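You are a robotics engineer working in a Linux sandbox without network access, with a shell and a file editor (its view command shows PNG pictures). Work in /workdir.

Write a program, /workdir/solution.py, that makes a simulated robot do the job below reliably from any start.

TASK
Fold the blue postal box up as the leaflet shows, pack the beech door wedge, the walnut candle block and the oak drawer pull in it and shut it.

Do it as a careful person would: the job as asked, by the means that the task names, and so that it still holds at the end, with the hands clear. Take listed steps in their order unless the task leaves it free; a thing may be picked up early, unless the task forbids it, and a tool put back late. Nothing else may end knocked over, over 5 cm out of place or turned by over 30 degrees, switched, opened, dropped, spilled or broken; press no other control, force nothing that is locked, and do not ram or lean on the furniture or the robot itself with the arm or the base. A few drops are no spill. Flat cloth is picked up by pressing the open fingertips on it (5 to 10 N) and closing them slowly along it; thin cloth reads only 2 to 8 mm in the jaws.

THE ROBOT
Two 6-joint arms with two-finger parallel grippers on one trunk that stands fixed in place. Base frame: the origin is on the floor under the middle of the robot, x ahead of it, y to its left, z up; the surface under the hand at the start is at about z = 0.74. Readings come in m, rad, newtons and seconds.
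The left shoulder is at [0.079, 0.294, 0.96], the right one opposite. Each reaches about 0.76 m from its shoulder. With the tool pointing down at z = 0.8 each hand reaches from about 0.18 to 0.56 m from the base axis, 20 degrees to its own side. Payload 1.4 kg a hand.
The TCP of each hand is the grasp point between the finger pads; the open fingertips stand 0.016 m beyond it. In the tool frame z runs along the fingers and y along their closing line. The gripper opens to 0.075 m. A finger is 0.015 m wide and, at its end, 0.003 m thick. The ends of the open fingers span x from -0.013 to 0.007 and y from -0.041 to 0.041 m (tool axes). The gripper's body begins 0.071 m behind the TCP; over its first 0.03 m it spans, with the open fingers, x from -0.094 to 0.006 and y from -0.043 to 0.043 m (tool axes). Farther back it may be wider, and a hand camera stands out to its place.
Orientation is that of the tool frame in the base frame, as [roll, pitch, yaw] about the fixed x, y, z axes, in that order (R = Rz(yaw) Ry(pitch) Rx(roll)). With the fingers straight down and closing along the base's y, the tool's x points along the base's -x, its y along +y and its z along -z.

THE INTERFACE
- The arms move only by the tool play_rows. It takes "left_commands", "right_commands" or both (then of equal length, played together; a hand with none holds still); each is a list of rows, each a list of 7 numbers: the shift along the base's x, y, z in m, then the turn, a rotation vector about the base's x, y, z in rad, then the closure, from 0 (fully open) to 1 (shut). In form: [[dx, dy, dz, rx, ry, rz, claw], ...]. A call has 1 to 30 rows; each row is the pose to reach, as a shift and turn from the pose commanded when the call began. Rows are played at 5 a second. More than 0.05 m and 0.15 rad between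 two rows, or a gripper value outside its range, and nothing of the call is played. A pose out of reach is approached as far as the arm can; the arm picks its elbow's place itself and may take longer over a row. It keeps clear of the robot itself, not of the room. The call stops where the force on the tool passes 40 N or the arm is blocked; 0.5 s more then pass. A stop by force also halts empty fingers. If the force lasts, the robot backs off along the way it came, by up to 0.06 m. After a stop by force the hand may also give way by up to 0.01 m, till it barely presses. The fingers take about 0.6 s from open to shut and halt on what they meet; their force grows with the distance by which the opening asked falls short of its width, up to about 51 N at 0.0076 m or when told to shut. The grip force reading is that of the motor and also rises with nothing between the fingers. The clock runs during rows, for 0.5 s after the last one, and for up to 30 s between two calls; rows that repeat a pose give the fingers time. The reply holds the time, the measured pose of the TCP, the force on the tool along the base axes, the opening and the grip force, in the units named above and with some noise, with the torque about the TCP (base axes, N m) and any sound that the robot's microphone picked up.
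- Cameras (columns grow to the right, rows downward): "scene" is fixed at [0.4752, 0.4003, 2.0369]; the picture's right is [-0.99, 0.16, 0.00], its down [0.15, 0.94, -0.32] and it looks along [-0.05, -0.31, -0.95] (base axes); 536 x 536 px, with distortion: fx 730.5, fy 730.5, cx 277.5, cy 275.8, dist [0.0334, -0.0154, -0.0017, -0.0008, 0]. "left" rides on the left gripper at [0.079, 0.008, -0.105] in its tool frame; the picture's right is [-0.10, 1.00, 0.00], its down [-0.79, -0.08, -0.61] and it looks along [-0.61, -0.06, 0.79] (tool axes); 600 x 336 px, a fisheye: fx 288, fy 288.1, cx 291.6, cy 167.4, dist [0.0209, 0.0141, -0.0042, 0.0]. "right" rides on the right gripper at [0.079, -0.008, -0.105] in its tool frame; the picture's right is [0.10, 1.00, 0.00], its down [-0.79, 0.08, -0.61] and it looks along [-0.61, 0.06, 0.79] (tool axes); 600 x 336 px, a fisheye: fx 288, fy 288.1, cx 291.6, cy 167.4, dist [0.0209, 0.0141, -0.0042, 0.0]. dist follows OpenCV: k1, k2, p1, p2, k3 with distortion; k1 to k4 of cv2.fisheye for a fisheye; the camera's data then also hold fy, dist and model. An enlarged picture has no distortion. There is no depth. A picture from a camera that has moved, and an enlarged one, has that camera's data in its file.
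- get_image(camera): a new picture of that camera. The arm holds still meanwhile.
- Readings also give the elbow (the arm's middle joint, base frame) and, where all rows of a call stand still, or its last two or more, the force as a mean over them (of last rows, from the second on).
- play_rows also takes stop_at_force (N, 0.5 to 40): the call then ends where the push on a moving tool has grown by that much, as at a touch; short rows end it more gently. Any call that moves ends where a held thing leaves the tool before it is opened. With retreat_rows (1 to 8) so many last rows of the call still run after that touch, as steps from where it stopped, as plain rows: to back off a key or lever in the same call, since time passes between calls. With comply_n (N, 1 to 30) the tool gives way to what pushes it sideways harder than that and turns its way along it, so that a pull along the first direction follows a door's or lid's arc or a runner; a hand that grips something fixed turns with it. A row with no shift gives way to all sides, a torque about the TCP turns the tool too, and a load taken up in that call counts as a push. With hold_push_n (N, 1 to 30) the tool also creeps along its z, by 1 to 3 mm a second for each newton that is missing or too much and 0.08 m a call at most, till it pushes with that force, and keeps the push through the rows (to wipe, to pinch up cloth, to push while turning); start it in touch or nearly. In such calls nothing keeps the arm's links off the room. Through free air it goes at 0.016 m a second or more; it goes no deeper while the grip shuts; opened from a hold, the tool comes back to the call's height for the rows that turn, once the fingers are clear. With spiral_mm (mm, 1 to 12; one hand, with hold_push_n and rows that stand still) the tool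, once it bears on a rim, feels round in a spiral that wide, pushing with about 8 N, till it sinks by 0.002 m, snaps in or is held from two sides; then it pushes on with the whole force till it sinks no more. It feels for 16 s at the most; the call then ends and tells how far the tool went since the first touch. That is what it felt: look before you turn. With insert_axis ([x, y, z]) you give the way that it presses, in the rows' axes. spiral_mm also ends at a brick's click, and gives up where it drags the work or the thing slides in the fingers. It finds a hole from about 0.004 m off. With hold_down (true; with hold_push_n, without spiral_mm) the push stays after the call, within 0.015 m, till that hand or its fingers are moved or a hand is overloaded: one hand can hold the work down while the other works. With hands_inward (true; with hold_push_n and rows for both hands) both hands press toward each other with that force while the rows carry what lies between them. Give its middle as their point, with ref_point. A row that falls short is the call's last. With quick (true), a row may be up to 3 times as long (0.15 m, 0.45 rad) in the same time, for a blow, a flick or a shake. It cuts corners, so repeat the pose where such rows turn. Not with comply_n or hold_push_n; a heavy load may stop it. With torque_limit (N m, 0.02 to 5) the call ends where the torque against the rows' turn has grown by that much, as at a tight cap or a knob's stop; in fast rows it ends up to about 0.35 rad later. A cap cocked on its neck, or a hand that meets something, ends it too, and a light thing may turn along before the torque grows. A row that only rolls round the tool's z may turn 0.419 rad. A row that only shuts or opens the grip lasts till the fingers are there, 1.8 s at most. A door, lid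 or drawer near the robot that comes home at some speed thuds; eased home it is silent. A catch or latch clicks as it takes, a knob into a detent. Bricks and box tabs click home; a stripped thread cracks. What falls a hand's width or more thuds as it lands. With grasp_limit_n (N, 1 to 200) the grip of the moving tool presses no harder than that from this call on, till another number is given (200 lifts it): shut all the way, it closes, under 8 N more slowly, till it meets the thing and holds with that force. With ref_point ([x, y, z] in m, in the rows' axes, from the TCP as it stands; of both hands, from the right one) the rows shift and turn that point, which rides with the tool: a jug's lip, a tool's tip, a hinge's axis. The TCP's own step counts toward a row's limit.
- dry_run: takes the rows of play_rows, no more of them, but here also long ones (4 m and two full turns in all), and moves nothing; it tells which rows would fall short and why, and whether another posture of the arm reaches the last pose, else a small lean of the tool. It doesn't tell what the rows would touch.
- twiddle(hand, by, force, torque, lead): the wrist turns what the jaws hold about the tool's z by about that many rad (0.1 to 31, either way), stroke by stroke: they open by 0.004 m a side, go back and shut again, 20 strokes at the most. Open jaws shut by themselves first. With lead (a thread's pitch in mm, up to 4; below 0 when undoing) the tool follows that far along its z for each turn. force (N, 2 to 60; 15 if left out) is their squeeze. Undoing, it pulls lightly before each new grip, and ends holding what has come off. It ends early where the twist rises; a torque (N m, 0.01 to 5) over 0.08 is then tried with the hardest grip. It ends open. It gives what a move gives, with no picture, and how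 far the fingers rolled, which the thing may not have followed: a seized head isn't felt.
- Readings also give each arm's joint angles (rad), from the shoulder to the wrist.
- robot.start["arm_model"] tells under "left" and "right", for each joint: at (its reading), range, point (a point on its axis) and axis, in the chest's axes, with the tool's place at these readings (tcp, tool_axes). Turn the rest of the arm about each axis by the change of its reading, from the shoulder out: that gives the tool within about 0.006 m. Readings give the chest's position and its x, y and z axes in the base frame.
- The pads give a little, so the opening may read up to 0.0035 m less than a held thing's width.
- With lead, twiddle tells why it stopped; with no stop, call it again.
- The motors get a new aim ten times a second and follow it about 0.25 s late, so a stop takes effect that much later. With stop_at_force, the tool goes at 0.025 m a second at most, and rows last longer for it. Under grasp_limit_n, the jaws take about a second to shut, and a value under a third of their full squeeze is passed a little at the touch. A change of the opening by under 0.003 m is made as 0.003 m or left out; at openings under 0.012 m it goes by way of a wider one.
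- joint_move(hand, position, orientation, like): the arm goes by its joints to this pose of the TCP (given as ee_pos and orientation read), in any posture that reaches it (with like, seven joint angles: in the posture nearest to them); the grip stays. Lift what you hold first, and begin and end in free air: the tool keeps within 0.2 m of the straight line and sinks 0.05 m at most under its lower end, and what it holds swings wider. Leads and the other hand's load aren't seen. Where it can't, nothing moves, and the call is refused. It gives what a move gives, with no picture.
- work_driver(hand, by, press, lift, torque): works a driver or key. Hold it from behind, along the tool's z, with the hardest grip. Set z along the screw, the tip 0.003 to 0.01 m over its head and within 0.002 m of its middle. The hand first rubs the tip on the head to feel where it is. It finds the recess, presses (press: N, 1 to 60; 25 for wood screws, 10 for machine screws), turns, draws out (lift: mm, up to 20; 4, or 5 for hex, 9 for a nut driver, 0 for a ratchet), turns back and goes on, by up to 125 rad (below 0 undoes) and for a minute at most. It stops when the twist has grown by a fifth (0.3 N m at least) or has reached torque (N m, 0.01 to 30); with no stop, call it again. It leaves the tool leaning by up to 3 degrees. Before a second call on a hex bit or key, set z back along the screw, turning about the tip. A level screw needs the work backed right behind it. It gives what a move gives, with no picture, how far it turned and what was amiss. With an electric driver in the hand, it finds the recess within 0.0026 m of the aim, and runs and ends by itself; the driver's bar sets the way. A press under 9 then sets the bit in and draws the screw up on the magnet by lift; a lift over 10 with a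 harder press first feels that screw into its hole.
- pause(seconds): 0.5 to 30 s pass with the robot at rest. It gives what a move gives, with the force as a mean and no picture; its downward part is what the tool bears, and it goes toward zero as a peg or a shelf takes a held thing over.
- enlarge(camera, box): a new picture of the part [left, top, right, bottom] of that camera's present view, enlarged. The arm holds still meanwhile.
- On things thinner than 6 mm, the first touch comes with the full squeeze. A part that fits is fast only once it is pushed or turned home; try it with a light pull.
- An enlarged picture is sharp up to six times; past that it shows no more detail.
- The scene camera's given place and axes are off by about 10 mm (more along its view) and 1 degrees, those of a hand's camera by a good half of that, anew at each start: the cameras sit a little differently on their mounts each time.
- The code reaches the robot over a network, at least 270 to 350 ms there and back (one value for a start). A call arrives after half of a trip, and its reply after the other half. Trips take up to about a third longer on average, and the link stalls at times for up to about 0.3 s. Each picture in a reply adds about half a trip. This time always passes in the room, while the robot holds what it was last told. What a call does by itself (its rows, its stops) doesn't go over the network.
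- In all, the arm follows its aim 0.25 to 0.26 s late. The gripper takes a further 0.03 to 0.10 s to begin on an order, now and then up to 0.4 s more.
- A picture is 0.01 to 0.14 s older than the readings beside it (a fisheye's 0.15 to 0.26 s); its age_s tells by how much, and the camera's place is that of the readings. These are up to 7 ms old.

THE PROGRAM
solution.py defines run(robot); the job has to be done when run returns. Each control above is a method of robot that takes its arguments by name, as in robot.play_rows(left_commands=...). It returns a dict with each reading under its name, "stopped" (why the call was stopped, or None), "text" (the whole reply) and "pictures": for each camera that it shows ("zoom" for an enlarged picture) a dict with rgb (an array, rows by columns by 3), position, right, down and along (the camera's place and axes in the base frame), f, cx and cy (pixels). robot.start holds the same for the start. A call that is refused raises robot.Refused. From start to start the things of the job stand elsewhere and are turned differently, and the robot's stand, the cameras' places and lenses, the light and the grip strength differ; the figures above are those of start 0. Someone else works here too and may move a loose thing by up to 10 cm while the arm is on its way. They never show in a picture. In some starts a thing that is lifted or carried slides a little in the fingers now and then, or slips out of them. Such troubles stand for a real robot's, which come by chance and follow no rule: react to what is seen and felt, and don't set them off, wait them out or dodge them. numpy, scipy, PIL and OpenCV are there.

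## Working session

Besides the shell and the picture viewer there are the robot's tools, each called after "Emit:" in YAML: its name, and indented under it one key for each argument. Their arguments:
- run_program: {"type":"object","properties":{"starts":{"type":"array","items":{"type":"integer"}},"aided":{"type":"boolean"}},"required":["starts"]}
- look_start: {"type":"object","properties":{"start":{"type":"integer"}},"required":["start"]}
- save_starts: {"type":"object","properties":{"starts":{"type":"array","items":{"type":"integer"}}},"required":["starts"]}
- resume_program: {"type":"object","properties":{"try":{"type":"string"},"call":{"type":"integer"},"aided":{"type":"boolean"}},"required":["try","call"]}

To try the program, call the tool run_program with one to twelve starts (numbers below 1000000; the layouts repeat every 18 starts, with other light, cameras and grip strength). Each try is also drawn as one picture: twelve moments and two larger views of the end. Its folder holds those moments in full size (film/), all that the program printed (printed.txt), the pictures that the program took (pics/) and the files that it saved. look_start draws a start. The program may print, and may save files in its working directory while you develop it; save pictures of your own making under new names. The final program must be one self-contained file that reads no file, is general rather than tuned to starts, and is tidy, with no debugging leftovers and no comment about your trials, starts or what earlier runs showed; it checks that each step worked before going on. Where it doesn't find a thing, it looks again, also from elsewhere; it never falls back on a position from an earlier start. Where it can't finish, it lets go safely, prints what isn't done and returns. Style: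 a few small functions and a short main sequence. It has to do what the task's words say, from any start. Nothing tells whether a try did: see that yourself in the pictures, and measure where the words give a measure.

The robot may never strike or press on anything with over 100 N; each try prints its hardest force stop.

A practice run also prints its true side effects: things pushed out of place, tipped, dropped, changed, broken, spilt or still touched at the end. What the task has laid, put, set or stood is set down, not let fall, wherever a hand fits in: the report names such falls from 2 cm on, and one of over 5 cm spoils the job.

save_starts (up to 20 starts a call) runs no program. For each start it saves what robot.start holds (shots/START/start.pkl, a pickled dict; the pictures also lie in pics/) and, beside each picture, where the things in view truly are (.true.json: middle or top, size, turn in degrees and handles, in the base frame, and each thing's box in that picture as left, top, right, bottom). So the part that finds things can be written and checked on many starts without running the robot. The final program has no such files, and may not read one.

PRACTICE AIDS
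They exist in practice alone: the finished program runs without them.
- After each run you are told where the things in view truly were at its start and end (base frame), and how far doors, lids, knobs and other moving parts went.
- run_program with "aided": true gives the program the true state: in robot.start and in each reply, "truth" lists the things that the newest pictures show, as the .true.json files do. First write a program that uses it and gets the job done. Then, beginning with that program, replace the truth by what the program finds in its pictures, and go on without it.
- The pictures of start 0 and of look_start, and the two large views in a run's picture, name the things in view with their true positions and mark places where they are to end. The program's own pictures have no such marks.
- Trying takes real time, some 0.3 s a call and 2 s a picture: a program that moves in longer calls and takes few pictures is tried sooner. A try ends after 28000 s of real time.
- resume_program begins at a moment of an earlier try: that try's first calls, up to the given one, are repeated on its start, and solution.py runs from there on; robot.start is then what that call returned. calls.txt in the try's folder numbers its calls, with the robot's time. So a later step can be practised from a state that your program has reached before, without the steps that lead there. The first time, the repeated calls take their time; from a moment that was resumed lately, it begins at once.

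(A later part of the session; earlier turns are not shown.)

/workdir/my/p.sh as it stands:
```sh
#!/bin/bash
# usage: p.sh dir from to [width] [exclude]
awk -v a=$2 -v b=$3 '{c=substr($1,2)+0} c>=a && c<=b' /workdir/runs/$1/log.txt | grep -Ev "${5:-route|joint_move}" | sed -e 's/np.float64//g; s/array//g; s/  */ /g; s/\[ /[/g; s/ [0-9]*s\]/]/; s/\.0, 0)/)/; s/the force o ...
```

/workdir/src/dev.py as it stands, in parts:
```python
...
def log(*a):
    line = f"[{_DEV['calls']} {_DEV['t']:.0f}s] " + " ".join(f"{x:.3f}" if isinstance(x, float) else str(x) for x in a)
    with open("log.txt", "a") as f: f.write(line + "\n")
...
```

```bash
cd /workdir; cat > my/s.sh <<'E'
#!/bin/bash
# usage: s.sh run step [nlines] [width]: the first lines of a step's log, terse
awk -v k="STEP $2" -v n=${3:-30} 'index($0,k){f=1} f && !/route|joint_move| bend |STEP/{print; if(++c>=n) exit}' /workdir/runs/$1/log.txt | sed -e 's/np.float64//g; s/array//g; s/  */ /g; s/\[ /[/g; s/ [0-9]*s\]/]/; s/\.0, 0)/)/; s/flex \[[^]]*\] \[[^]]*\] //; s/the force on the tool passed its limit at/force/; s/(the readings.*//; s/share //; s/frontE/fE/g; s/backE/bE/g' | cut -c1-${4:-140}
E
chmod +x my/s.sh; for s in 7 2 5; do echo == $s; my/s.sh 061_start$s 4 19; done
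```

```text
== 7
[239] plan ['front'] 0.012 left p[-0. -204. 94.] cam -0 lean 30 to -0 HOLD p[0. 110. 4.] cam -0 lean 12 to 0
[242] look 0.78 0.1s moved 2 err -0.8 2.1 -0.1 | 
[244] at [-1 -88 92] off [-1 5 2] F [4 -13 0] w45 front=86 rim=32 inner=5 back=2 box=(434, -176, -167.0, 2)
[245] at [0 -76 76] off [0 8 -6] F [4 -14 2] w51 front=91 rim=48 inner=10 back=0 fE+=101 fE-=98 box=(434, -176, -167)
[246] at [0 -73 67] off [0 1 3] F [3 -10 6] w47 front=92 rim=53 inner=20 fE+=102 fE-=99
[247] at [-1 -69 57] off [-1 1 5] F [4 -12 7] w41 front=91 rim=54 inner=37 fE+=99 side-=83 fE-=98
[248] at [0 -68 54] off [0 0 13] F [3 -8 9] w37 rim=55 inner=41 side-=84
[249] at [-3 -67 53] off [-3 1 20] F [-1 5 15] w34 inner=46 fE+=98 fE-=97
[250] at [-2 -66 53] off [-2 2 28] F [0 5 17] w34 side+=85
[251] at [-2 -66 52] off [-2 3 34] F [1 4 18] w34 
[252] at [-2 -66 52] off [-2 3 41] F [1 3 20] w34 inner=45
[253] at [-3 -66 52] off [-3 4 48] F [1 3 22] w34 rim=56
[254] at [-3 -67 51] off [-3 4 54] F [3 0 22] w32 rim=55 inner=46
[255] at [-2 -67 50] off [-2 5 60] F [4 0 26] w32 
[256] at [-2 -67 50] off [-2 5 67] F [4 -2 28] w32 box=(434, -176, -168)
[257] at [-3 -67 50] off [-3 7 74] F [6 -4 28] w32 
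[258] at [-2 -70 46] off [-2 5 77] F [6 -2 31] w32 box=(434, -177, -168)
[260] at [-5 -75 52] off [-5 3 28] F [4 -5 1] w8 front=90 rim=48 inner=103 side+=86 bE+=91 fE+=92 side-=86 fE-=92 box=(437, -178, -169)
[261] at [-4 -74 51] off [-4 4 38] F [6 -5 22] w9 front=91 rim=39 side+=85 side-=85
== 2
[239] plan ['front'] 0.017 left p[-0. -207. 90.] cam -0 lean 15 to -0 HOLD p[0. 110. 3.] cam -0 lean 12 to 90
[242] look 0.62 0.1s moved 1 err -0.3 -0.3 -0.0 | 
[244] at [3 -97 91] off [3 2 0] F [7 -8 0] w45 front=81 rim=27 inner=6 fE+=88
[245] at [2 -76 79] off [2 11 -6] F [6 -8 2] w51 front=92 rim=38 inner=11 fE+=106 fE-=101
[246] at [1 -69 64] off [1 8 -1] F [5 -5 6] w45 rim=60 inner=12 fE+=104 side-=82 fE-=104
[247] at [1 -67 58] off [1 7 7] F [0 -2 10] w42 rim=57 inner=28 fE+=103 side-=83 fE-=103
[248] at [1 -65 53] off [1 7 12] F [0 -2 12] w38 front=91 rim=61 inner=31 side+=85 side-=85
[249] at [2 -63 51] off [2 10 19] F [2 2 15] w35 rim=62 inner=34 fE+=102
[250] at [1 -63 51] off [1 13 26] F [2 4 21] w35 side+=86 side-=86
[251] at [1 -64 51] off [1 14 32] F [3 3 24] w35 inner=33
[252] at [1 -64 50] off [1 16 39] F [4 3 27] w35 rim=63 inner=32 fE+=101
[253] at [2 -65 49] off [2 17 45] F [5 3 30] w35 fE+=99
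[254] at [4 -67 45] off [4 17 48] F [4 2 31] w32 fE+=100 fE-=102
[255] at [3 -67 45] off [3 18 56] F [8 0 33] w30 inner=34
[256] at [4 -68 44] off [4 19 62] F [8 -1 36] w30 inner=33
[257] TEXT ['stopped in row 2 (left hand): force 42 N 
[257] at [1 -65 53] off [1 23 79] F [1 0 7] w27 fE-=101
[258] TEXT ['stopped in row 9 (left hand): force 43 N 
[258] at [1 -63 54] off [1 24 82] F [0 0 4] w35 front=90 rim=64 inner=30 side+=85 fE+=98 side-=85 fE-=98
== 5
[231] plan ['front'] 0.010 left p[0. -213. 82.] cam -0 lean 0 to -180 HOLD p[0. 110. 3.] cam 0 lean 12 to 90
[234] look 0.68 0.1s moved 1 err 0.0 -0.1 -0.2 | 
[236] at [5 -103 91] off [5 1 0] F [6 -6 0] w45 front=87 rim=8 inner=5 fE+=89
[237] at [5 -83 84] off [5 10 -2] F [5 -8 3] w49 front=94 rim=19 inner=12 side+=82 fE+=125 fE-=107
[238] at [4 -73 70] off [4 8 0] F [6 -6 4] w49 rim=46 inner=13 fE+=121 fE-=106
[239] at [5 -68 60] off [5 8 4] F [-1 -1 9] w46 front=93 rim=62 inner=14 fE+=110 side-=82 fE-=111
[240] at [5 -64 55] off [5 9 13] F [1 -2 12] w37 front=92 rim=67 inner=16 side+=84 fE+=112 side-=84 fE-=112
[241] at [4 -62 53] off [4 11 19] F [-1 -1 16] w35 inner=22 side+=85 side-=85
[242] at [5 -63 50] off [5 12 25] F [2 2 20] w35 front=91 rim=69 inner=23 side+=86 side-=86
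[243] at [4 -63 50] off [4 14 33] F [0 2 23] w35 rim=70 inner=22 side+=87 side-=87
[244] at [5 -65 49] off [5 15 39] F [0 3 26] w35 rim=71 inner=21
[245] at [6 -65 48] off [6 16 44] F [0 2 30] w35 inner=20 side+=86 fE+=111 side-=86 fE-=99
[246] at [8 -68 45] off [8 15 49] F [0 2 32] w32 rim=73 inner=19 side+=87 fE+=108 fE-=97
[247] at [7 -69 44] off [7 15 56] F [-1 1 36] w30 fE+=106 side-=87
[248] at [8 -69 44] off [8 15 64] F [0 0 39] w29 fE+=105
[249] TEXT ['stopped in row 3 (left hand): force 40 N 
[249] at [5 -65 52] off [5 20 79] F [-1 -1 6] w30 inner=18
[250] TEXT ['stopped in row 9 (left hand): force 44 N 
[250] at [5 -64 53] off [5 20 82] F [0 0 7] w35 front=89 rim=75 inner=17 side+=86 fE+=101 side-=86 fE-=96
```

```bash
cd /workdir; echo == 6; my/s.sh 061_start6 4 18 125 | tail -16; echo == 10;  my/s.sh 061_start10 4 34 135 | tail -22; echo == 4; my/p.sh 061_start4 128 184 125 'route|joint_move|  at' | sed -e 's/frontE/fE/g; s/backE/bE/g'
```

```text
== 6
[223] at [0 -104 93] off [0 1 2] F [7 -4 0] w44 front=85 rim=9 inner=6 box=(364, 5, 165)
[224] at [0 -83 85] off [0 10 -3] F [6 -7 3] w50 front=93 rim=20 inner=12 side+=83 fE+=116 fE-=104
[225] at [1 -75 73] off [1 6 0] F [-1 -2 8] w50 front=92 rim=44 inner=13 fE+=111 fE-=102
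[226] at [1 -71 60] off [1 5 2] F [-2 1 9] w47 rim=64 inner=14 fE+=105 side-=83 fE-=105
[227] at [1 -66 54] off [1 5 9] F [0 -1 11] w37 front=91 rim=69 inner=21 side+=86 fE+=106 side-=86 fE-=106
[228] at [0 -65 51] off [0 7 16] F [2 -1 16] w34 rim=73 inner=22 side+=88 side-=88
[229] at [0 -66 48] off [0 7 21] F [1 1 21] w34 rim=70 inner=31 fE+=105
[230] at [0 -68 21] off [0 7 2] F [0 2 7] w31 rim=98 inner=48 side+=91 fE+=92 side-=90 fE-=92
[232] at [0 -78 21] off [0 0 -2] F [-8 4 -4] w9 front=90 rim=72 inner=108 side+=88 fE+=90 side-=88 fE-=90
[233] at [1 -77 18] off [1 1 7] F [1 0 17] w9 
[234] at [6 -78 3] off [6 0 -8] F [1 1 2] w12 rim=77 inner=102 side+=89 side-=89
[235] at [7 -79 3] off [7 -1 -8] F [0 1 2] w15 
[236] at [7 -79 77] off [0 0 -1] F [1 0 -4] w18 
[238] look 0.70 1.0s moved 1 err -1.4 0.1 -0.1 bE+:+4 | 
[239] TEXT ['heard: click, click']
[239] at [-1 -74 69] off [-1 2 0] F [0 -1 -3] w3 rim=81 inner=98
== 10
[250] at [-5 -69 54] off [-5 3 14] F [-2 0 19] w34 front=85 rim=56 inner=50 fE+=90 fE-=89
[251] at [-4 -70 54] off [-4 1 22] F [-4 -1 22] w34 inner=51
[252] at [-5 -70 53] off [-5 0 28] F [-6 0 23] w34 box=(440, -38, 46)
[253] at [-4 -69 53] off [-4 -1 35] F [-8 0 26] w34 front=84 inner=52 fE+=89 box=(440, -38, 47)
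[254] at [-4 -70 52] off [-4 -2 41] F [-9 2 29] w34 box=(440, -37, 47)
[255] at [-5 -70 47] off [-5 -3 44] F [-11 1 32] w34 rim=57
[256] at [-4 -71 47] off [-4 -4 53] F [-14 5 35] w30 rim=55 inner=57 side+=85 side-=85
[257] TEXT ['stopped in row 3 (right hand): force 41 N 
[257] at [-1 -73 55] off [-1 -5 69] F [-2 2 4] w28 rim=53 inner=60
[258] at [0 -69 4] off [0 -6 21] F [-7 -1 24] w34 front=88 rim=84 inner=69 side+=89 fE+=90 side-=89 fE-=90
[260] at [0 -79 10] off [0 -1 -14] F [0 2 -8] w9 front=90 rim=68 inner=112 back=1 side+=88 side-=88 box=(441, -36, 47.0, 2)
[261] at [-1 -77 6] off [-1 1 -6] F [1 1 14] w9 rim=69 inner=111 back=0 box=(439, -37, 47)
[262] at [0 -79 7] off [0 -1 -5] F [-1 0 6] w12 inner=110
[263] at [1 -76 8] off [1 2 -4] F [0 0 0] w15 inner=106
[264] at [-6 -68 55] off [-6 8 -24] F [1 2 -8] w20 front=89 rim=67 inner=102 back=7 lid=8 box=(436, -36, 46.0, 15)
[268] LOOK 0.48 1.8s moved 3 err 0.2 -0.5 0.2 rim:+11 back:-7 lid:-8 fE+:-6 side-:-4 | rim=66 lid=9 box=(436, -36, 46.0, 16)
[269] at [-22 -82 35] off [-22 -6 -35] F [0 1 -14] w9 front=90 inner=113 back=-4 lid=11 box=(432, -49, 42.0, 6)
[270] at [1 -86 31] off [-44 -10 -39] F [-5 -1 -11] w9 inner=114 back=-3 lid=8 box=(446, -41, 47.0, 5)
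[271] at [-64 -88 38] off [-19 -13 -32] F [5 2 -16] w10 rim=67 inner=112 back=-8 lid=13 box=(413, -82, 38.0, 6)
[272] at [-37 -84 35] off [-37 -9 -35] F [-1 0 -12] w9 rim=65 inner=115 back=-4 lid=10 box=(424, -62, 41.0, 6)
[276] LOOK 0.34 0.1s moved 4 err 0.1 5.1 0.1 front:-4 inner:-12 back:+15 lid:+7 side+:+4 side-:-12 | rim=67 inner=112 lid=0 box=(437, -
[276] PRINT the inner wall's tabs don't click home
== 4
[130] look 0.65 0.1s moved 2 err -1.5 0.1 -0.1 | 
[130] NIP side+ 1 12 2 toward -0.52 far 0.37 pitch 0
[135] look 0.64 0.5s moved 2 err -0.6 -1.7 -0.1 | 
[135] NIP side+ 6 12 2 toward -0.51 far 0.37 pitch 0
[140] look 0.67 0.5s moved 1 err -0.7 -2.2 -0.2 | 
[140] NIP side+ 18 12 2 toward -0.51 far 0.36 pitch 0
[145] look 0.66 0.5s moved 1 err -0.7 -2.5 -0.2 | 
[145] NIP side+ 26 12 2 toward -0.51 far 0.36 pitch 0
[150] look 0.66 0.4s moved 1 err -0.6 -1.8 -0.2 | 
[150] NIP side+ 32 12 2 toward -0.51 far 0.36 pitch 0
[154] TEXT ['stopped (left hand): force 40 N 
[157] look 0.70 0.3s moved 6 err 0.1 -2.7 -0.1 | 
[157] NIP side+ 65 12 2 toward -0.39 far 0.35 pitch 0
[163] LOOK 0.57 0.2s moved 17 err 0.2 -2.6 0.0 side+:+17 | 
[163] NIP side+ 52 12 2 toward -0.47 far 0.36 pitch 0
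[170] look 0.77 0.4s moved 95 err 0.2 -2.6 -0.2 | 
[171] plan ['side+'] 0.020 left p[99. -40. 58.] cam -90 lean 0 to -180
[174] look 0.72 0.1s moved 1 err 0.6 -2.1 -0.2 | 
[174] NIP side+ 52 12 2 toward -0.63 far 0.33 pitch 0
[181] look 0.73 0.4s moved 97 err 1.9 -2.7 -0.1 | 
[181] NIP side+ 53 12 2 toward -0.77 far 0.34 pitch 0
[182] PRINT a hand can't reach
[184] TEXT ['left hand out of reach, approached as far as the arm can: row 11 (row 11: joint 4 at its end (1 is at the should
```

```bash
cd /workdir; my/p.sh 061_start4 150 171 175 'route' | sed -e 's/frontE/fE/g; s/backE/bE/g'; echo; python3 my/nipstat.py 061 "r['rest']>32" | cut -c1-90 | head -64
```

```text
[150] look 0.66 0.4s moved 1 err -0.6 -1.8 -0.2 | 
[150] NIP side+ 32 12 2 toward -0.51 far 0.36 pitch 0
[151] at [102 34 -7] off [8 -6 -8] flex [5 -1 -3] [-1 -1 0] F [3 1 23] w64 side+=34 box=(394, 50, -175)
[152] at [85 35 5] off [-3 -5 -12] flex [0 -4 -5] [-1 1 0] F [5 -3 21] w42 side+=91 box=(393, 50, -175)
[153] at [73 34 -2] off [4 -6 -9] flex [10 -6 1] [-2 -1 -1] F [6 3 23] w12 side+=135 bE+=-1 fE+=-1
[154] TEXT ['stopped (left hand): force 40 N 
[155] at [149 52 102] off [47 12 74] flex [53 11 82] [1 -12 5] F [-1 0 -3] w73 side+=65 side-=81 box=(391, 51, -174)
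[157] look 0.70 0.3s moved 6 err 0.1 -2.7 -0.1 | 
[157] NIP side+ 65 12 2 toward -0.39 far 0.35 pitch 0
[158] at [160 4 33] off [87 -36 31] flex [93 -36 42] [-7 -21 7] F [3 -2 5] w63 side+=38 box=(379, 57, -177)
[159] at [103 24 26] off [52 -16 19] flex [59 -15 30] [-5 -12 4] F [6 -6 2] w30 side+=52 box=(399, 59, -176)
[161] at [122 51 102] off [47 11 74] flex [54 11 82] [1 -12 5] F [-2 0 -3] w73 box=(402, 59, -176)
[163] LOOK 0.57 0.2s moved 17 err 0.2 -2.6 0.0 side+:+17 | 
[163] NIP side+ 52 12 2 toward -0.47 far 0.36 pitch 0
[164] at [173 4 33] off [91 -36 31] flex [97 -35 41] [-7 -22 7] F [2 0 2] w63 box=(400, 63, -177)
[165] at [93 30 21] off [36 -10 14] flex [42 -9 25] [-4 -8 2] F [4 -3 2] w20 box=(459, 57, -172)
[167] at [133 53 101] off [48 13 73] flex [54 13 81] [1 -12 5] F [0 0 -3] w75 box=(474, 60, -172)
[170] look 0.77 0.4s moved 95 err 0.2 -2.6 -0.2 | 
[171] plan ['side+'] 0.020 left p[99. -40. 58.] cam -90 lean 0 to -180

1 side+ 43 G12 i2 t+0.5 f0.39 p0 a 46 98 137 85 w 62 43 19 d 0 -1 -1 -1 
1 side- 41 G12 i2 t+0.1 f0.35 p0 a 48 102 138 85 w 64 42 21 d -1 -2 -2 -2 
10 side+ 35 G12 i2 t-0.3 f0.33 p0 a 36 94 138 81 w 63 41 12 d -1 -1 -1 -1 
10 side- 42 G12 i2 t+0.7 f0.41 p15 a 43 97 137 83 w 64 41 15 d -2 -2 -2 1 
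12 side+ 38 G12 i2 t-0.9 f0.34 p-15 a 38 96 136 80 w 63 40 11 d -1 -1 -1 -1 
12 side+ 80 G12 i2 t-0.9 f0.35 p-15 a 84 137 82 w 54 39 d -2 -1 -2 
12 side+ 82 G12 i2 t-0.9 f0.35 p-15 a 82 136 83 w 54 37 d -1 -1 -1 
12 side- 37 G12 i2 t+0.8 f0.43 p15 a 44 97 137 81 w 62 41 14 d -2 -2 -2 0 
12 side- 81 G12 i2 t+0.8 f0.43 p15 a 83 137 82 w 56 41 d -3 -4 2 
13 side+ 35 G12 i2 t+0.3 f0.35 p0 a 40 95 137 82 w 62 41 14 d -1 -1 -1 -1 
13 side- 46 G12 i2 t+0.2 f0.39 p0 a 50 135 82 w 63 23 d -1 -1 -1 
2 side+ 35 G12 i2 t-0.1 f0.43 p0 a 41 98 137 81 w 63 41 15 d -3 -3 -3 -2 
2 side+ 81 G12 i2 t-0.1 f0.43 p0 a 82 137 83 w 55 40 d -2 -2 -2 
2 side- 33 G12 i2 t+0.5 f0.48 p0 a 39 93 135 80 w 61 42 10 d -1 -1 -1 1 
2 side- 80 G12 i2 t+0.5 f0.48 p0 a 85 137 81 w 56 44 d -3 -3 8 
2 side- 81 G12 i2 t+0.4 f0.47 p0 a 83 137 81 w 57 34 d -2 2 9 
2 side- 82 G12 i2 t+0.4 f0.47 p0 a 82 136 81 w 54 36 d -2 -1 9 
2 side- 81 G12 i2 t+0.4 f0.46 p0 a 87 137 81 w 56 34 d -3 1 9 
2 side- 82 G12 i2 t+0.4 f0.46 p0 a 84 137 82 w 53 34 d -2 -2 3 
3 side- 37 G12 i2 t+0.2 f0.44 p0 a 40 98 138 80 w 63 40 12 d -2 -3 -3 -2 
3 side+ 33 G12 i2 t+0.3 f0.45 p0 a 34 94 137 80 w 64 40 12 d -1 -1 -1 1 
3 side+ 82 G12 i2 t+0.3 f0.45 p0 a 83 136 82 w 54 41 d -4 -4 4 
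4 side- 35 G12 i2 t+0.8 f0.37 p15 a 41 96 137 79 w 63 40 12 d -1 -1 0 6 
4 side- 81 G12 i2 t+0.8 f0.36 p15 a 82 136 80 w 54 35 d -2 1 13 
4 side- 81 G12 i2 t+0.9 f0.38 p15 a 88 136 82 w 55 37 d -2 0 10 
4 side+ 65 G12 i2 t-0.4 f0.35 p0 a 38 52 52 w 63 30 d -11 9 12 
4 side+ 52 G12 i2 t-0.5 f0.36 p0 a 52 52 52 w 63 20 d -2 57 72 
4 side+ 52 G12 i2 t-0.6 f0.33 p0 a 52 52 52 w 62 22 d 0 52 66 
4 side+ 53 G12 i2 t-0.8 f0.34 p0 a 52 w d 0 
5 side- 44 G12 i2 t+0.9 f0.40 p15 a 49 99 139 83 w 63 44 13 d -2 -2 -1 0 
5 side+ 42 G12 i2 t-0.7 f0.33 p0 a 44 97 138 82 w 62 42 15 d 0 0 0 0 
5 side+ 80 G12 i2 t-0.7 f0.33 p0 a 84 137 82 w 55 41 d -2 -1 -2 
5 side+ 80 G12 i2 t-0.7 f0.35 p0 a 82 137 82 w 55 39 d -1 -1 -1 
5 side+ 81 G12 i2 t-0.8 f0.30 p0 a 82 137 83 w 55 39 d -1 -1 -1 
6 side- 41 G12 i2 t+0.5 f0.40 p0 a 46 100 137 82 w 64 42 16 d -1 -1 -1 1 
6 side+ 43 G12 i2 t-0.2 f0.43 p0 a 47 98 138 84 w 64 44 18 d -2 -3 -3 -2 
7 side+ 37 G12 i2 t-0.5 f0.33 p0 a 38 96 137 80 w 63 40 12 d -1 -1 -1 -1 
7 side+ 80 G12 i2 t-0.5 f0.33 p0 a 83 137 84 w 55 41 d -2 -2 -1 
7 side- 33 G12 i2 t+0.9 f0.42 p15 a 40 94 134 79 w 63 41 10 d -1 -1 -1 2 
7 side- 79 G12 i2 t+0.9 f0.41 p15 a 82 137 81 w 57 38 d -2 -2 4 
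8 side+ 40 G12 i2 t+0.1 f0.33 p0 a 44 100 139 83 w 62 40 14 d -3 -4 -4 -2 
8 side- 33 G12 i2 t+0.4 f0.40 p0 a 35 96 139 83 w 67 43 12 d -1 -1 -1 -1 
9 side- 38 G12 i2 t+1.0 f0.38 p15 a 46 100 139 82 w 63 41 15 d -1 -1 -1 0 
9 side+ 43 G12 i2 t-0.9 f0.26 p15 a 48 98 138 84 w 62 43 15 d -1 -1 -1 -2 
12 wing+ 45 G12 i2 t-0.9 f0.27 p15 a 52 140 94 w 63 28 d -5 -5 -5 
12 wing- 40 G12 i2 t+1.0 f0.39 p30 a 54 110 164 97 w 62 40 13 d 0 0 0 -5 
```

```bash
cd /workdir; echo == 6; my/p.sh 061_start6 242 482 150 'route|joint_move|  at|\] look' | sed -e 's/frontE/fE/g; s/backE/bE/g; s/ 12 2 toward/ t/' | head -24; my/p.sh 061_start6 290 312 150 | sed -e 's/flex \[[^]]*\] //' | tail -12; echo == 8; my/p.sh 061_start8 122 180 170 'route|joint_move|  at|\] look' | sed -e 's/HOLD.*//'; echo == 12;  grep -h "click\|CHECKPOINT 4" runs/061_start12/log.txt | cut -c1-100
```

```text
== 6
[242] CHECKPOINT 4 call 242 real 926 front=90 rim=81 inner=98 side+=89 bE+=88 fE+=90 side-=89 bE-=81 fE-=90 box=(364, 5, 165)
[242] STEP 5 folding the wings and the flap up
[242] plan ['wing-'] 0.012 right p[-94. 245. 60.] cam 90 lean 30 to -90
[245] NIP wing- 0 t 0.93 far 0.33 pitch 30
[250] NIP wing- 0 t 0.93 far 0.32 pitch 30
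[255] NIP wing- 0 t 0.93 far 0.33 pitch 30
[260] NIP wing- 0 t 0.93 far 0.33 pitch 30
[265] NIP wing- 0 t 0.93 far 0.33 pitch 30
[270] NIP wing- 0 t 0.93 far 0.33 pitch 30
[275] NIP wing- 0 t 0.93 far 0.33 pitch 30
[281] plan ['flap'] 0.013 right p[-0. 298. 59.] cam -0 lean 15 to -180
[284] NIP flap 0 t -0.29 far 0.23 pitch 15
[289] NIP flap 8 t -0.30 far 0.23 pitch 15
[294] NIP flap 26 t -0.30 far 0.23 pitch 15
[300] plan ['wing-'] 0.012 right p[-95. 245. 61.] cam 90 lean 30 to -90
[303] NIP wing- 0 t 0.94 far 0.33 pitch 30
[308] NIP wing- -1 t 0.94 far 0.33 pitch 30
[313] NIP wing- -1 t 0.94 far 0.34 pitch 30
[318] NIP wing- -1 t 0.94 far 0.34 pitch 30
[323] NIP wing- -1 t 0.94 far 0.34 pitch 30
[328] NIP wing- -1 t 0.94 far 0.34 pitch 30
[333] NIP wing- -1 t 0.94 far 0.34 pitch 30
[339] plan ['wing-'] 0.012 right p[-94. 245. 61.] cam 90 lean 30 to -90
[342] NIP wing- 0 t 0.94 far 0.34 pitch 30
[299] look 0.78 0.1s moved 1 err 0.5 1.9 -0.2 | 
[300] plan ['wing-'] 0.012 right p[-95. 245. 61.] cam 90 lean 30 to -90
[303] look 0.80 0.1s moved 1 err -1.0 2.0 -0.2 | 
[303] NIP wing- 0 12 2 toward 0.94 far 0.33 pitch 30
[304] at [-91 238 -4] off [-1 -7 -8] [-1 0 0] F [-4 1 22] w66 wing-=1 box=(368, 1, 166)
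[305] at [-84 240 6] off [5 -5 -9] [-1 0 -2] F [-2 -2 18] w54 wing-=0
[306] at [-96 244 30] off [-2 0 -1] [0 0 0] F [1 0 -3] w75 
[308] look 0.77 0.2s moved 3 err -0.9 2.6 -0.2 | 
[308] NIP wing- -1 12 2 toward 0.94 far 0.33 pitch 30
[309] at [-90 240 -3] off [-1 -5 -8] [0 0 0] F [-3 2 22] w67 wing-=1 box=(369, 1, 166)
[310] at [-84 241 6] off [5 -4 -9] [-1 -1 -1] F [-5 -2 17] w56 wing-=0
[311] at [-95 244 31] off [-1 -1 0] [0 0 0] F [0 -1 -3] w75 
== 8
[122] CHECKPOINT 1 call 122 real 517 side+=82 side-=83 box=(364, -176, 122)
[122] STEP 2 folding the ears in
[122] plan ['front ear+'] 0.009 left p[93. -112. 75.] cam 90 lean 0 to -90 
[129] TEXT ['left hand out of reach, approached as far as the arm can: row 25 (row 25: the arm would meet the other arm; short by 0.025 m and 0.122 rad)']
[135] plan ['front ear-'] -0.005 right p[-93. -112. 75.] cam 90 lean 0 to -180 
[135] SLIDE from [0.362 -0.179 122.609] to [0.32 -0.12 170.612]
[135] plan ['floor'] 0.020 right p[-91. 40. 84.] cam 90 lean 0 to -180
[147] slid [-0.712 -1.586 -0.637]
[147] plan ['front ear-'] 0.014 left p[-93. -122. 75.] cam -90 lean 0 to -180 
[159] plan ['back ear-'] 0.020 right p[-94. 122. 75.] cam 90 lean 0 to -180 
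[165] TEXT ['stopped in row 2 (right hand): the held thing left the tool; the commanded pose is now the measured one']
[172] plan ['back ear+'] -1 
[172] PRINT the hands have no room
[179] plan ['back ear+'] -1 
[179] PRINT the hands have no room
== 12
[353 809s] PRINT the inner wall's tabs don't click home
[365 838s] TEXT ['heard: click, click']
[377 857s] CHECKPOINT 4 call 377 real 1308 front=25 rim=130 inner=50 side+=76? backE+=83 frontE+=101
```

```bash
cd /workdir; ls; wc -l src/*; cat b.sh; cat src/a_base.py src/b_arm.py
```

```text
b.sh
build.sh
my
pics
runs
shots
solution.py
src
src_old
src_old2
start0
   105 src/a_base.py
   149 src/b_arm.py
    60 src/c_cam.py
   108 src/d_box.py
   157 src/dev.py
   310 src/e_see.py
   161 src/f_move.py
    61 src/g_shape.py
   172 src/h_plan.py
   203 src/i_bench.py
   104 src/j_setup.py
   350 src/k_fold.py
   207 src/l_pack.py
   134 src/m_lid.py
    38 src/n_main.py
  2319 total
#!/bin/bash
# usage: b.sh 'python statement(s) for main(robot)' [extra file]
cd /workdir; cat src/[a-z]_*.py src/dev.py $2 > solution.py; printf 'def main(robot):\n    %s\n' "$1" >> solution.py
python3 -c "
import runpy; runpy.run_path('solution.py')" && python3 -m pyflakes solution.py 2>/dev/null | grep -v "redefinition\|imported but" | head
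from collections import namedtuple
from contextlib import suppress
from copy import copy
from functools import partial
from itertools import dropwhile, product

import cv2
import numpy as np
from scipy.ndimage import map_coordinates
from scipy.optimize import least_squares
from scipy.spatial.transform import Rotation

TABLE = 0.74
CARD = 0.003
TIP = 0.018                      # where the fingertips touch, beyond the TCP
JAW = 0.075
X, Y, Z = np.eye(3)
rad = np.radians


class Failed(Exception):
    """A step of the job can't be done."""


# ---------------------------------------------------------------- poses

def turn(vector):
    return Rotation.from_rotvec(vector).as_matrix()


def turn_of(R):
    return Rotation.from_matrix(R).as_rotvec()


def about(axis, angle):
    """Rotations about the x, y or z axis (0, 1, 2) by an array of angles."""
    i, j = (axis + 1) % 3, (axis + 2) % 3
    R = np.zeros(np.shape(angle) + (3, 3))
    R[..., axis, axis] = 1
    R[..., i, i] = R[..., j, j] = np.cos(angle)
    R[..., j, i] = np.sin(angle)
    R[..., i, j] = -R[..., j, i]
    return R


def pose(R=np.eye(3), p=np.zeros(3)):
    R, p = np.asarray(R, float), np.asarray(p, float)
    T = np.zeros(np.broadcast_shapes(R.shape[:-2], p.shape[:-1]) + (4, 4))
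    T[..., :3, :3], T[..., :3, 3], T[..., 3, 3] = R, p, 1
    return T


def small_pose(x):
    return pose(turn(x[3:6]), x[:3])


def flat_pose(x, y, yaw):
    return pose(about(2, yaw), np.stack([x, y, TABLE + 0 * x], -1))


def raised(T, height):
    return pose(p=height * Z) @ T


def backed(T, by):
    return T @ pose(p=-by * Z)


def apply(T, points):
    return np.asarray(points) @ np.swapaxes(T[..., :3, :3], -1, -2) + (T[..., None, :3, 3] if T.ndim > 2 else T[:3, 3])


def unit(v):
    return v / np.linalg.norm(v, axis=-1, keepdims=True)


def heading(angle):
    return np.stack([np.cos(angle), np.sin(angle), 0 * angle], -1)


def azimuth(v):
    return np.arctan2(v[..., 1], v[..., 0])


def wrap(angle):
    return (angle + np.pi) % (2 * np.pi) - np.pi


def upright(yaw):
    """Fingers down, with the camera's side of the hand toward the heading yaw."""
    return about(2, yaw) @ np.diag([1.0, -1.0, -1.0])


def leaning(yaw, toward, lean):
    """As upright, with the hand's top leant toward a heading."""
    return about(2, toward) @ about(1, lean) @ upright(yaw - toward)


def wrench(push, R=np.eye(3)):
    """A force followed by a torque (none, if only a force is given), turned by R."""
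    push = np.asarray(push, float)
    return np.concatenate([push[..., :3] @ R.T, push[..., 3:] @ R.T if push.shape[-1] > 3 else 0 * push], -1)


inv = np.linalg.inv


# ---------------------------------------------------------------- arms

JOINTS = [0, 1, 3, 4, 5, 6]
# Spread of an arm's unknowns: joint zeros, foot pose, camera pose, play, sag and the links' lengths.
ARM_SPREAD = np.array([[.02, .03, .03, .04, .04, .04], [.007] * 3 + [.012] * 3,
                       [.005, .005, .01] + [.008] * 3, [.002] * 6, [0, .01, .01, .01, .01, 0], [.001, .003, .003, .001, 0, 0]])
PLAY = -0.002
# In rad: each joint's friction, its growth with the load (N m), and the sag with that load.
FRICTION = np.array([[8.2, 8, 6, 11.5, 12, 12.7], [0, 2.1, 2.3, 4, 13, 0], [0, -0.4, -0.6, 0, 0, 0]]) / 1e3
STIFFNESS = np.array([80.0, 80, 80, 10, 10, 10])    # of the joints, N m / rad


class Arm:
    """One arm: its kinematics, their measured errors, and the friction of its joints."""
    load = np.zeros((0, 4))      # balls that fill what the hand carries

    def __init__(self, start, side):
        model = start["arm_model"][side]
        point, axes = np.array(model["point"])[JOINTS], np.array(model["tool_axes"])
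        self.side, self.sign = side, np.sign(model["axis"][0][2])
        self.range = np.array(model["range"])[JOINTS]
        self.q = np.array(model["at"])[JOINTS]
        self.foot = np.r_[point[0, :2], point[1, 2]] + start["chest position"]
        wrist = point[5] + axes[2] * (axes[2] @ (point[4] - point[5]))
        self.links = np.linalg.norm([np.r_[(point[1] - point[0])[:2], 0], point[2] - point[1],
                                     point[3] - point[2], wrist - point[3]], axis=1)
        self.crook = self.q[1] + self.q[2] - np.arccos(unit(point[3] - point[2])[2])
        self.reach = axes @ (model["tcp"] - wrist) + TIP * Z
        seen = camera_pose(start["pictures"][side])
        self.mount = inv(self.read(self.q)) @ seen
        outward = np.sign(self.foot[1])      # at rest the arm swings out, the farther if the scene camera looks past it
        self.aside = outward * (1.55 if outward * start["pictures"]["scene"]["position"][1] > 0.55 else 0.75)
        self.error = 0 * ARM_SPREAD
        self.aim, self.goal = self.q.copy(), self.q.copy()
        self.way = np.zeros(6)
        self.claw, self.width, self.force, self.push = 0.0, JAW, np.zeros(3), np.zeros(6)

    def skeleton(self, q, longer=0):
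        """Shoulder, elbow, forearm's end and wrist, and the tool's axes, for joint angles q."""
        swing = about(2, self.sign * q[..., 0])
        pitch = np.cumsum(q[..., 1:4], -1)
        angles = np.concatenate([np.full_like(q[..., :1], np.pi / 2), pitch - [0, self.crook, 0]], -1)
        bones = np.stack([np.sin(angles), 0 * angles, np.cos(angles)], -1) * (self.links + longer)[:, None]
        R = (swing @ about(1, pitch[..., 2]) @ about(0, self.sign * (q[..., 4] - np.pi / 2))
             @ about(2, self.sign * q[..., 5]))
        return np.cumsum(bones, -2) @ np.swapaxes(swing, -1, -2) + self.foot, R

    def read(self, q, longer=0):
        """The fingertips' pose as the motors have it."""
        points, R = self.skeleton(q, longer)
        return pose(R, points[..., 3, :] + R @ self.reach)

    def bend(self, q, way, error):
        """How far the joints truly stand from their readings."""
        pitch = np.cumsum(q[..., 1:4], -1) - [0, self.crook, 0]
        lever = np.sin(pitch)
        load = np.stack([0 * q[..., 0], lever[..., 0] + lever[..., 1], lever[..., 1], lever[..., 2],
                         (q[..., 4] - np.pi / 2) * np.cos(pitch[..., 2]), 0 * q[..., 0]], -1)
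        return error[0] + (error[3] + PLAY) * way + error[4] * load

    def footing(self, error):
        return pose(p=self.foot) @ small_pose(error[1]) @ pose(p=-self.foot)

    def tip(self, q=None, way=None, error=None):
        """The fingertips' true pose."""
        q, way = (self.q, self.way) if q is None else (q, 0 if way is None else way)
        error = self.error if error is None else error
        return self.footing(error) @ self.read(q + self.bend(q, way, error), error[5, :4])

    def camera(self, q=None, way=None):
        return self.tip(q, way) @ self.mount @ small_pose(self.error[2])

    def solve(self, T):
        """Joint readings for true fingertip poses, and how far inside their ranges they stay."""
        T = inv(self.footing(self.error)) @ T
        wrist = T[..., :3, 3] - T[..., :3, :3] @ self.reach - self.foot
        swing = azimuth(wrist)
        M = about(2, -swing) @ T[..., :3, :3]
        pitch = np.arctan2(M[..., 0, 2], M[..., 2, 2]) % (2 * np.pi)
        out, upper, fore, last = self.links + self.error[5, :4]
        r = np.hypot(wrist[..., 0], wrist[..., 1]) - out - last * np.sin(pitch)
        h = wrist[..., 2] - last * np.cos(pitch)
        cosine = (r * r + h * h - upper ** 2 - fore ** 2) / (2 * upper * fore)
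        elbow = np.arccos(np.clip(cosine, -1, 1))
        shoulder = np.arctan2(r, h) - np.arctan2(fore * np.sin(elbow), upper + fore * np.cos(elbow))
        q = np.stack([self.sign * swing, shoulder, elbow + self.crook, pitch - shoulder - elbow - self.crook,
                      np.pi / 2 - self.sign * np.arcsin(np.clip(M[..., 1, 2], -1, 1)),
                      self.sign * np.arctan2(M[..., 1, 0], M[..., 1, 1])], -1)
        q = q - self.bend(q - self.error[0], 0, self.error)
        return q, self.margin(q) - 5 * np.maximum(cosine - 1, 0)

    def margin(self, q):
        """How far joint angles stay inside their ranges, and from a stretched elbow."""
        inside = np.minimum(q - self.range[:, 0], self.range[:, 1] - q).min(-1)
        return np.minimum(inside, q[..., 2] - self.crook - 0.3)

    def strain(self, q, push):
        """How far the aims must lie beyond the joints for the fingertips to give a force and a torque."""
        T, nudged = self.read(q)[..., None, :, :], self.read(q[..., None, :] + 1e-5 * np.eye(6))
        spin = (nudged[..., :3, :3] @ np.swapaxes(T[..., :3, :3], -1, -2))[..., [2, 0, 1], [1, 2, 0]]
        levers = np.concatenate([nudged[..., :3, 3] - T[..., :3, 3], spin], -1) / 1e-5
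        return (levers * wrench(push)[..., None, :]).sum(-1) / STIFFNESS

    def lag(self, q, way):
        """How far the joints stay behind their aims: their friction grows with the weight they bear."""
        points, R = self.skeleton(q)
        out = heading(self.sign * q[0])
        shoulder, elbow, fore, wrist = points @ out
        hand = wrist + 0.07 * R[:, 2] @ out
        forearm = 9.8 * (hand - elbow) + 7.8 * (fore - elbow)
        load = np.array([0, forearm + 29.4 * (elbow - shoulder), forearm, 9.8 * (hand - fore),
                         0.7 * R[:, 2] @ np.cross(Z, out), 0])
        return way * (FRICTION[0] + FRICTION[1] * np.abs(load)) + FRICTION[2] * load

    def aims(self, path):
        """Motor aims that make the joints follow a path in spite of their friction."""
        at, aims = self.goal, []
        for q in path:
            moved = np.abs(q - at) > 0.0015
            self.way = np.where(moved, np.sign(q - at), self.way)
            at = np.where(moved, q, at)
            aims.append(q + self.lag(q, self.way) - (self.error[3] + PLAY) * self.way)
        return np.array(aims)

    def nudged(self, q):
        """Aims for a small correction of an arm that stands free."""
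        short = q - (self.error[3] + PLAY) * self.way - self.q
        way = np.where(np.abs(short) > 0.0025, np.sign(short), 0)
        back = self.q + 0.5 * short + 0.9 * self.lag(q, way)
        aim = np.where(way == 0, self.aim, np.where(way == self.way, self.aim + 0.9 * short, back))
        self.way = np.where(way == 0, self.way, way)
        return aim

    def rows(self, aims, claws):
        tcp = self.read(np.vstack([self.aim, aims])) @ pose(p=-TIP * Z)
        turns = turn_of(tcp[1:, :3, :3] @ tcp[0, :3, :3].T)
        return np.c_[tcp[1:, :3, 3] - tcp[0, :3, 3], turns, claws].tolist()

    def rest(self):
        """After a stop the motors aim at where the joints are."""
        self.aim, self.goal, self.push = self.q.copy(), self.q.copy(), np.zeros(6)

    def take(self, reply):
        if self.side + "_joint angles" in reply:
            self.q = np.array(reply[self.side + "_joint angles"])[JOINTS]
            self.width = reply[self.side + "_grip_width"]
            self.force = np.array(reply[self.side + "_force"])
```

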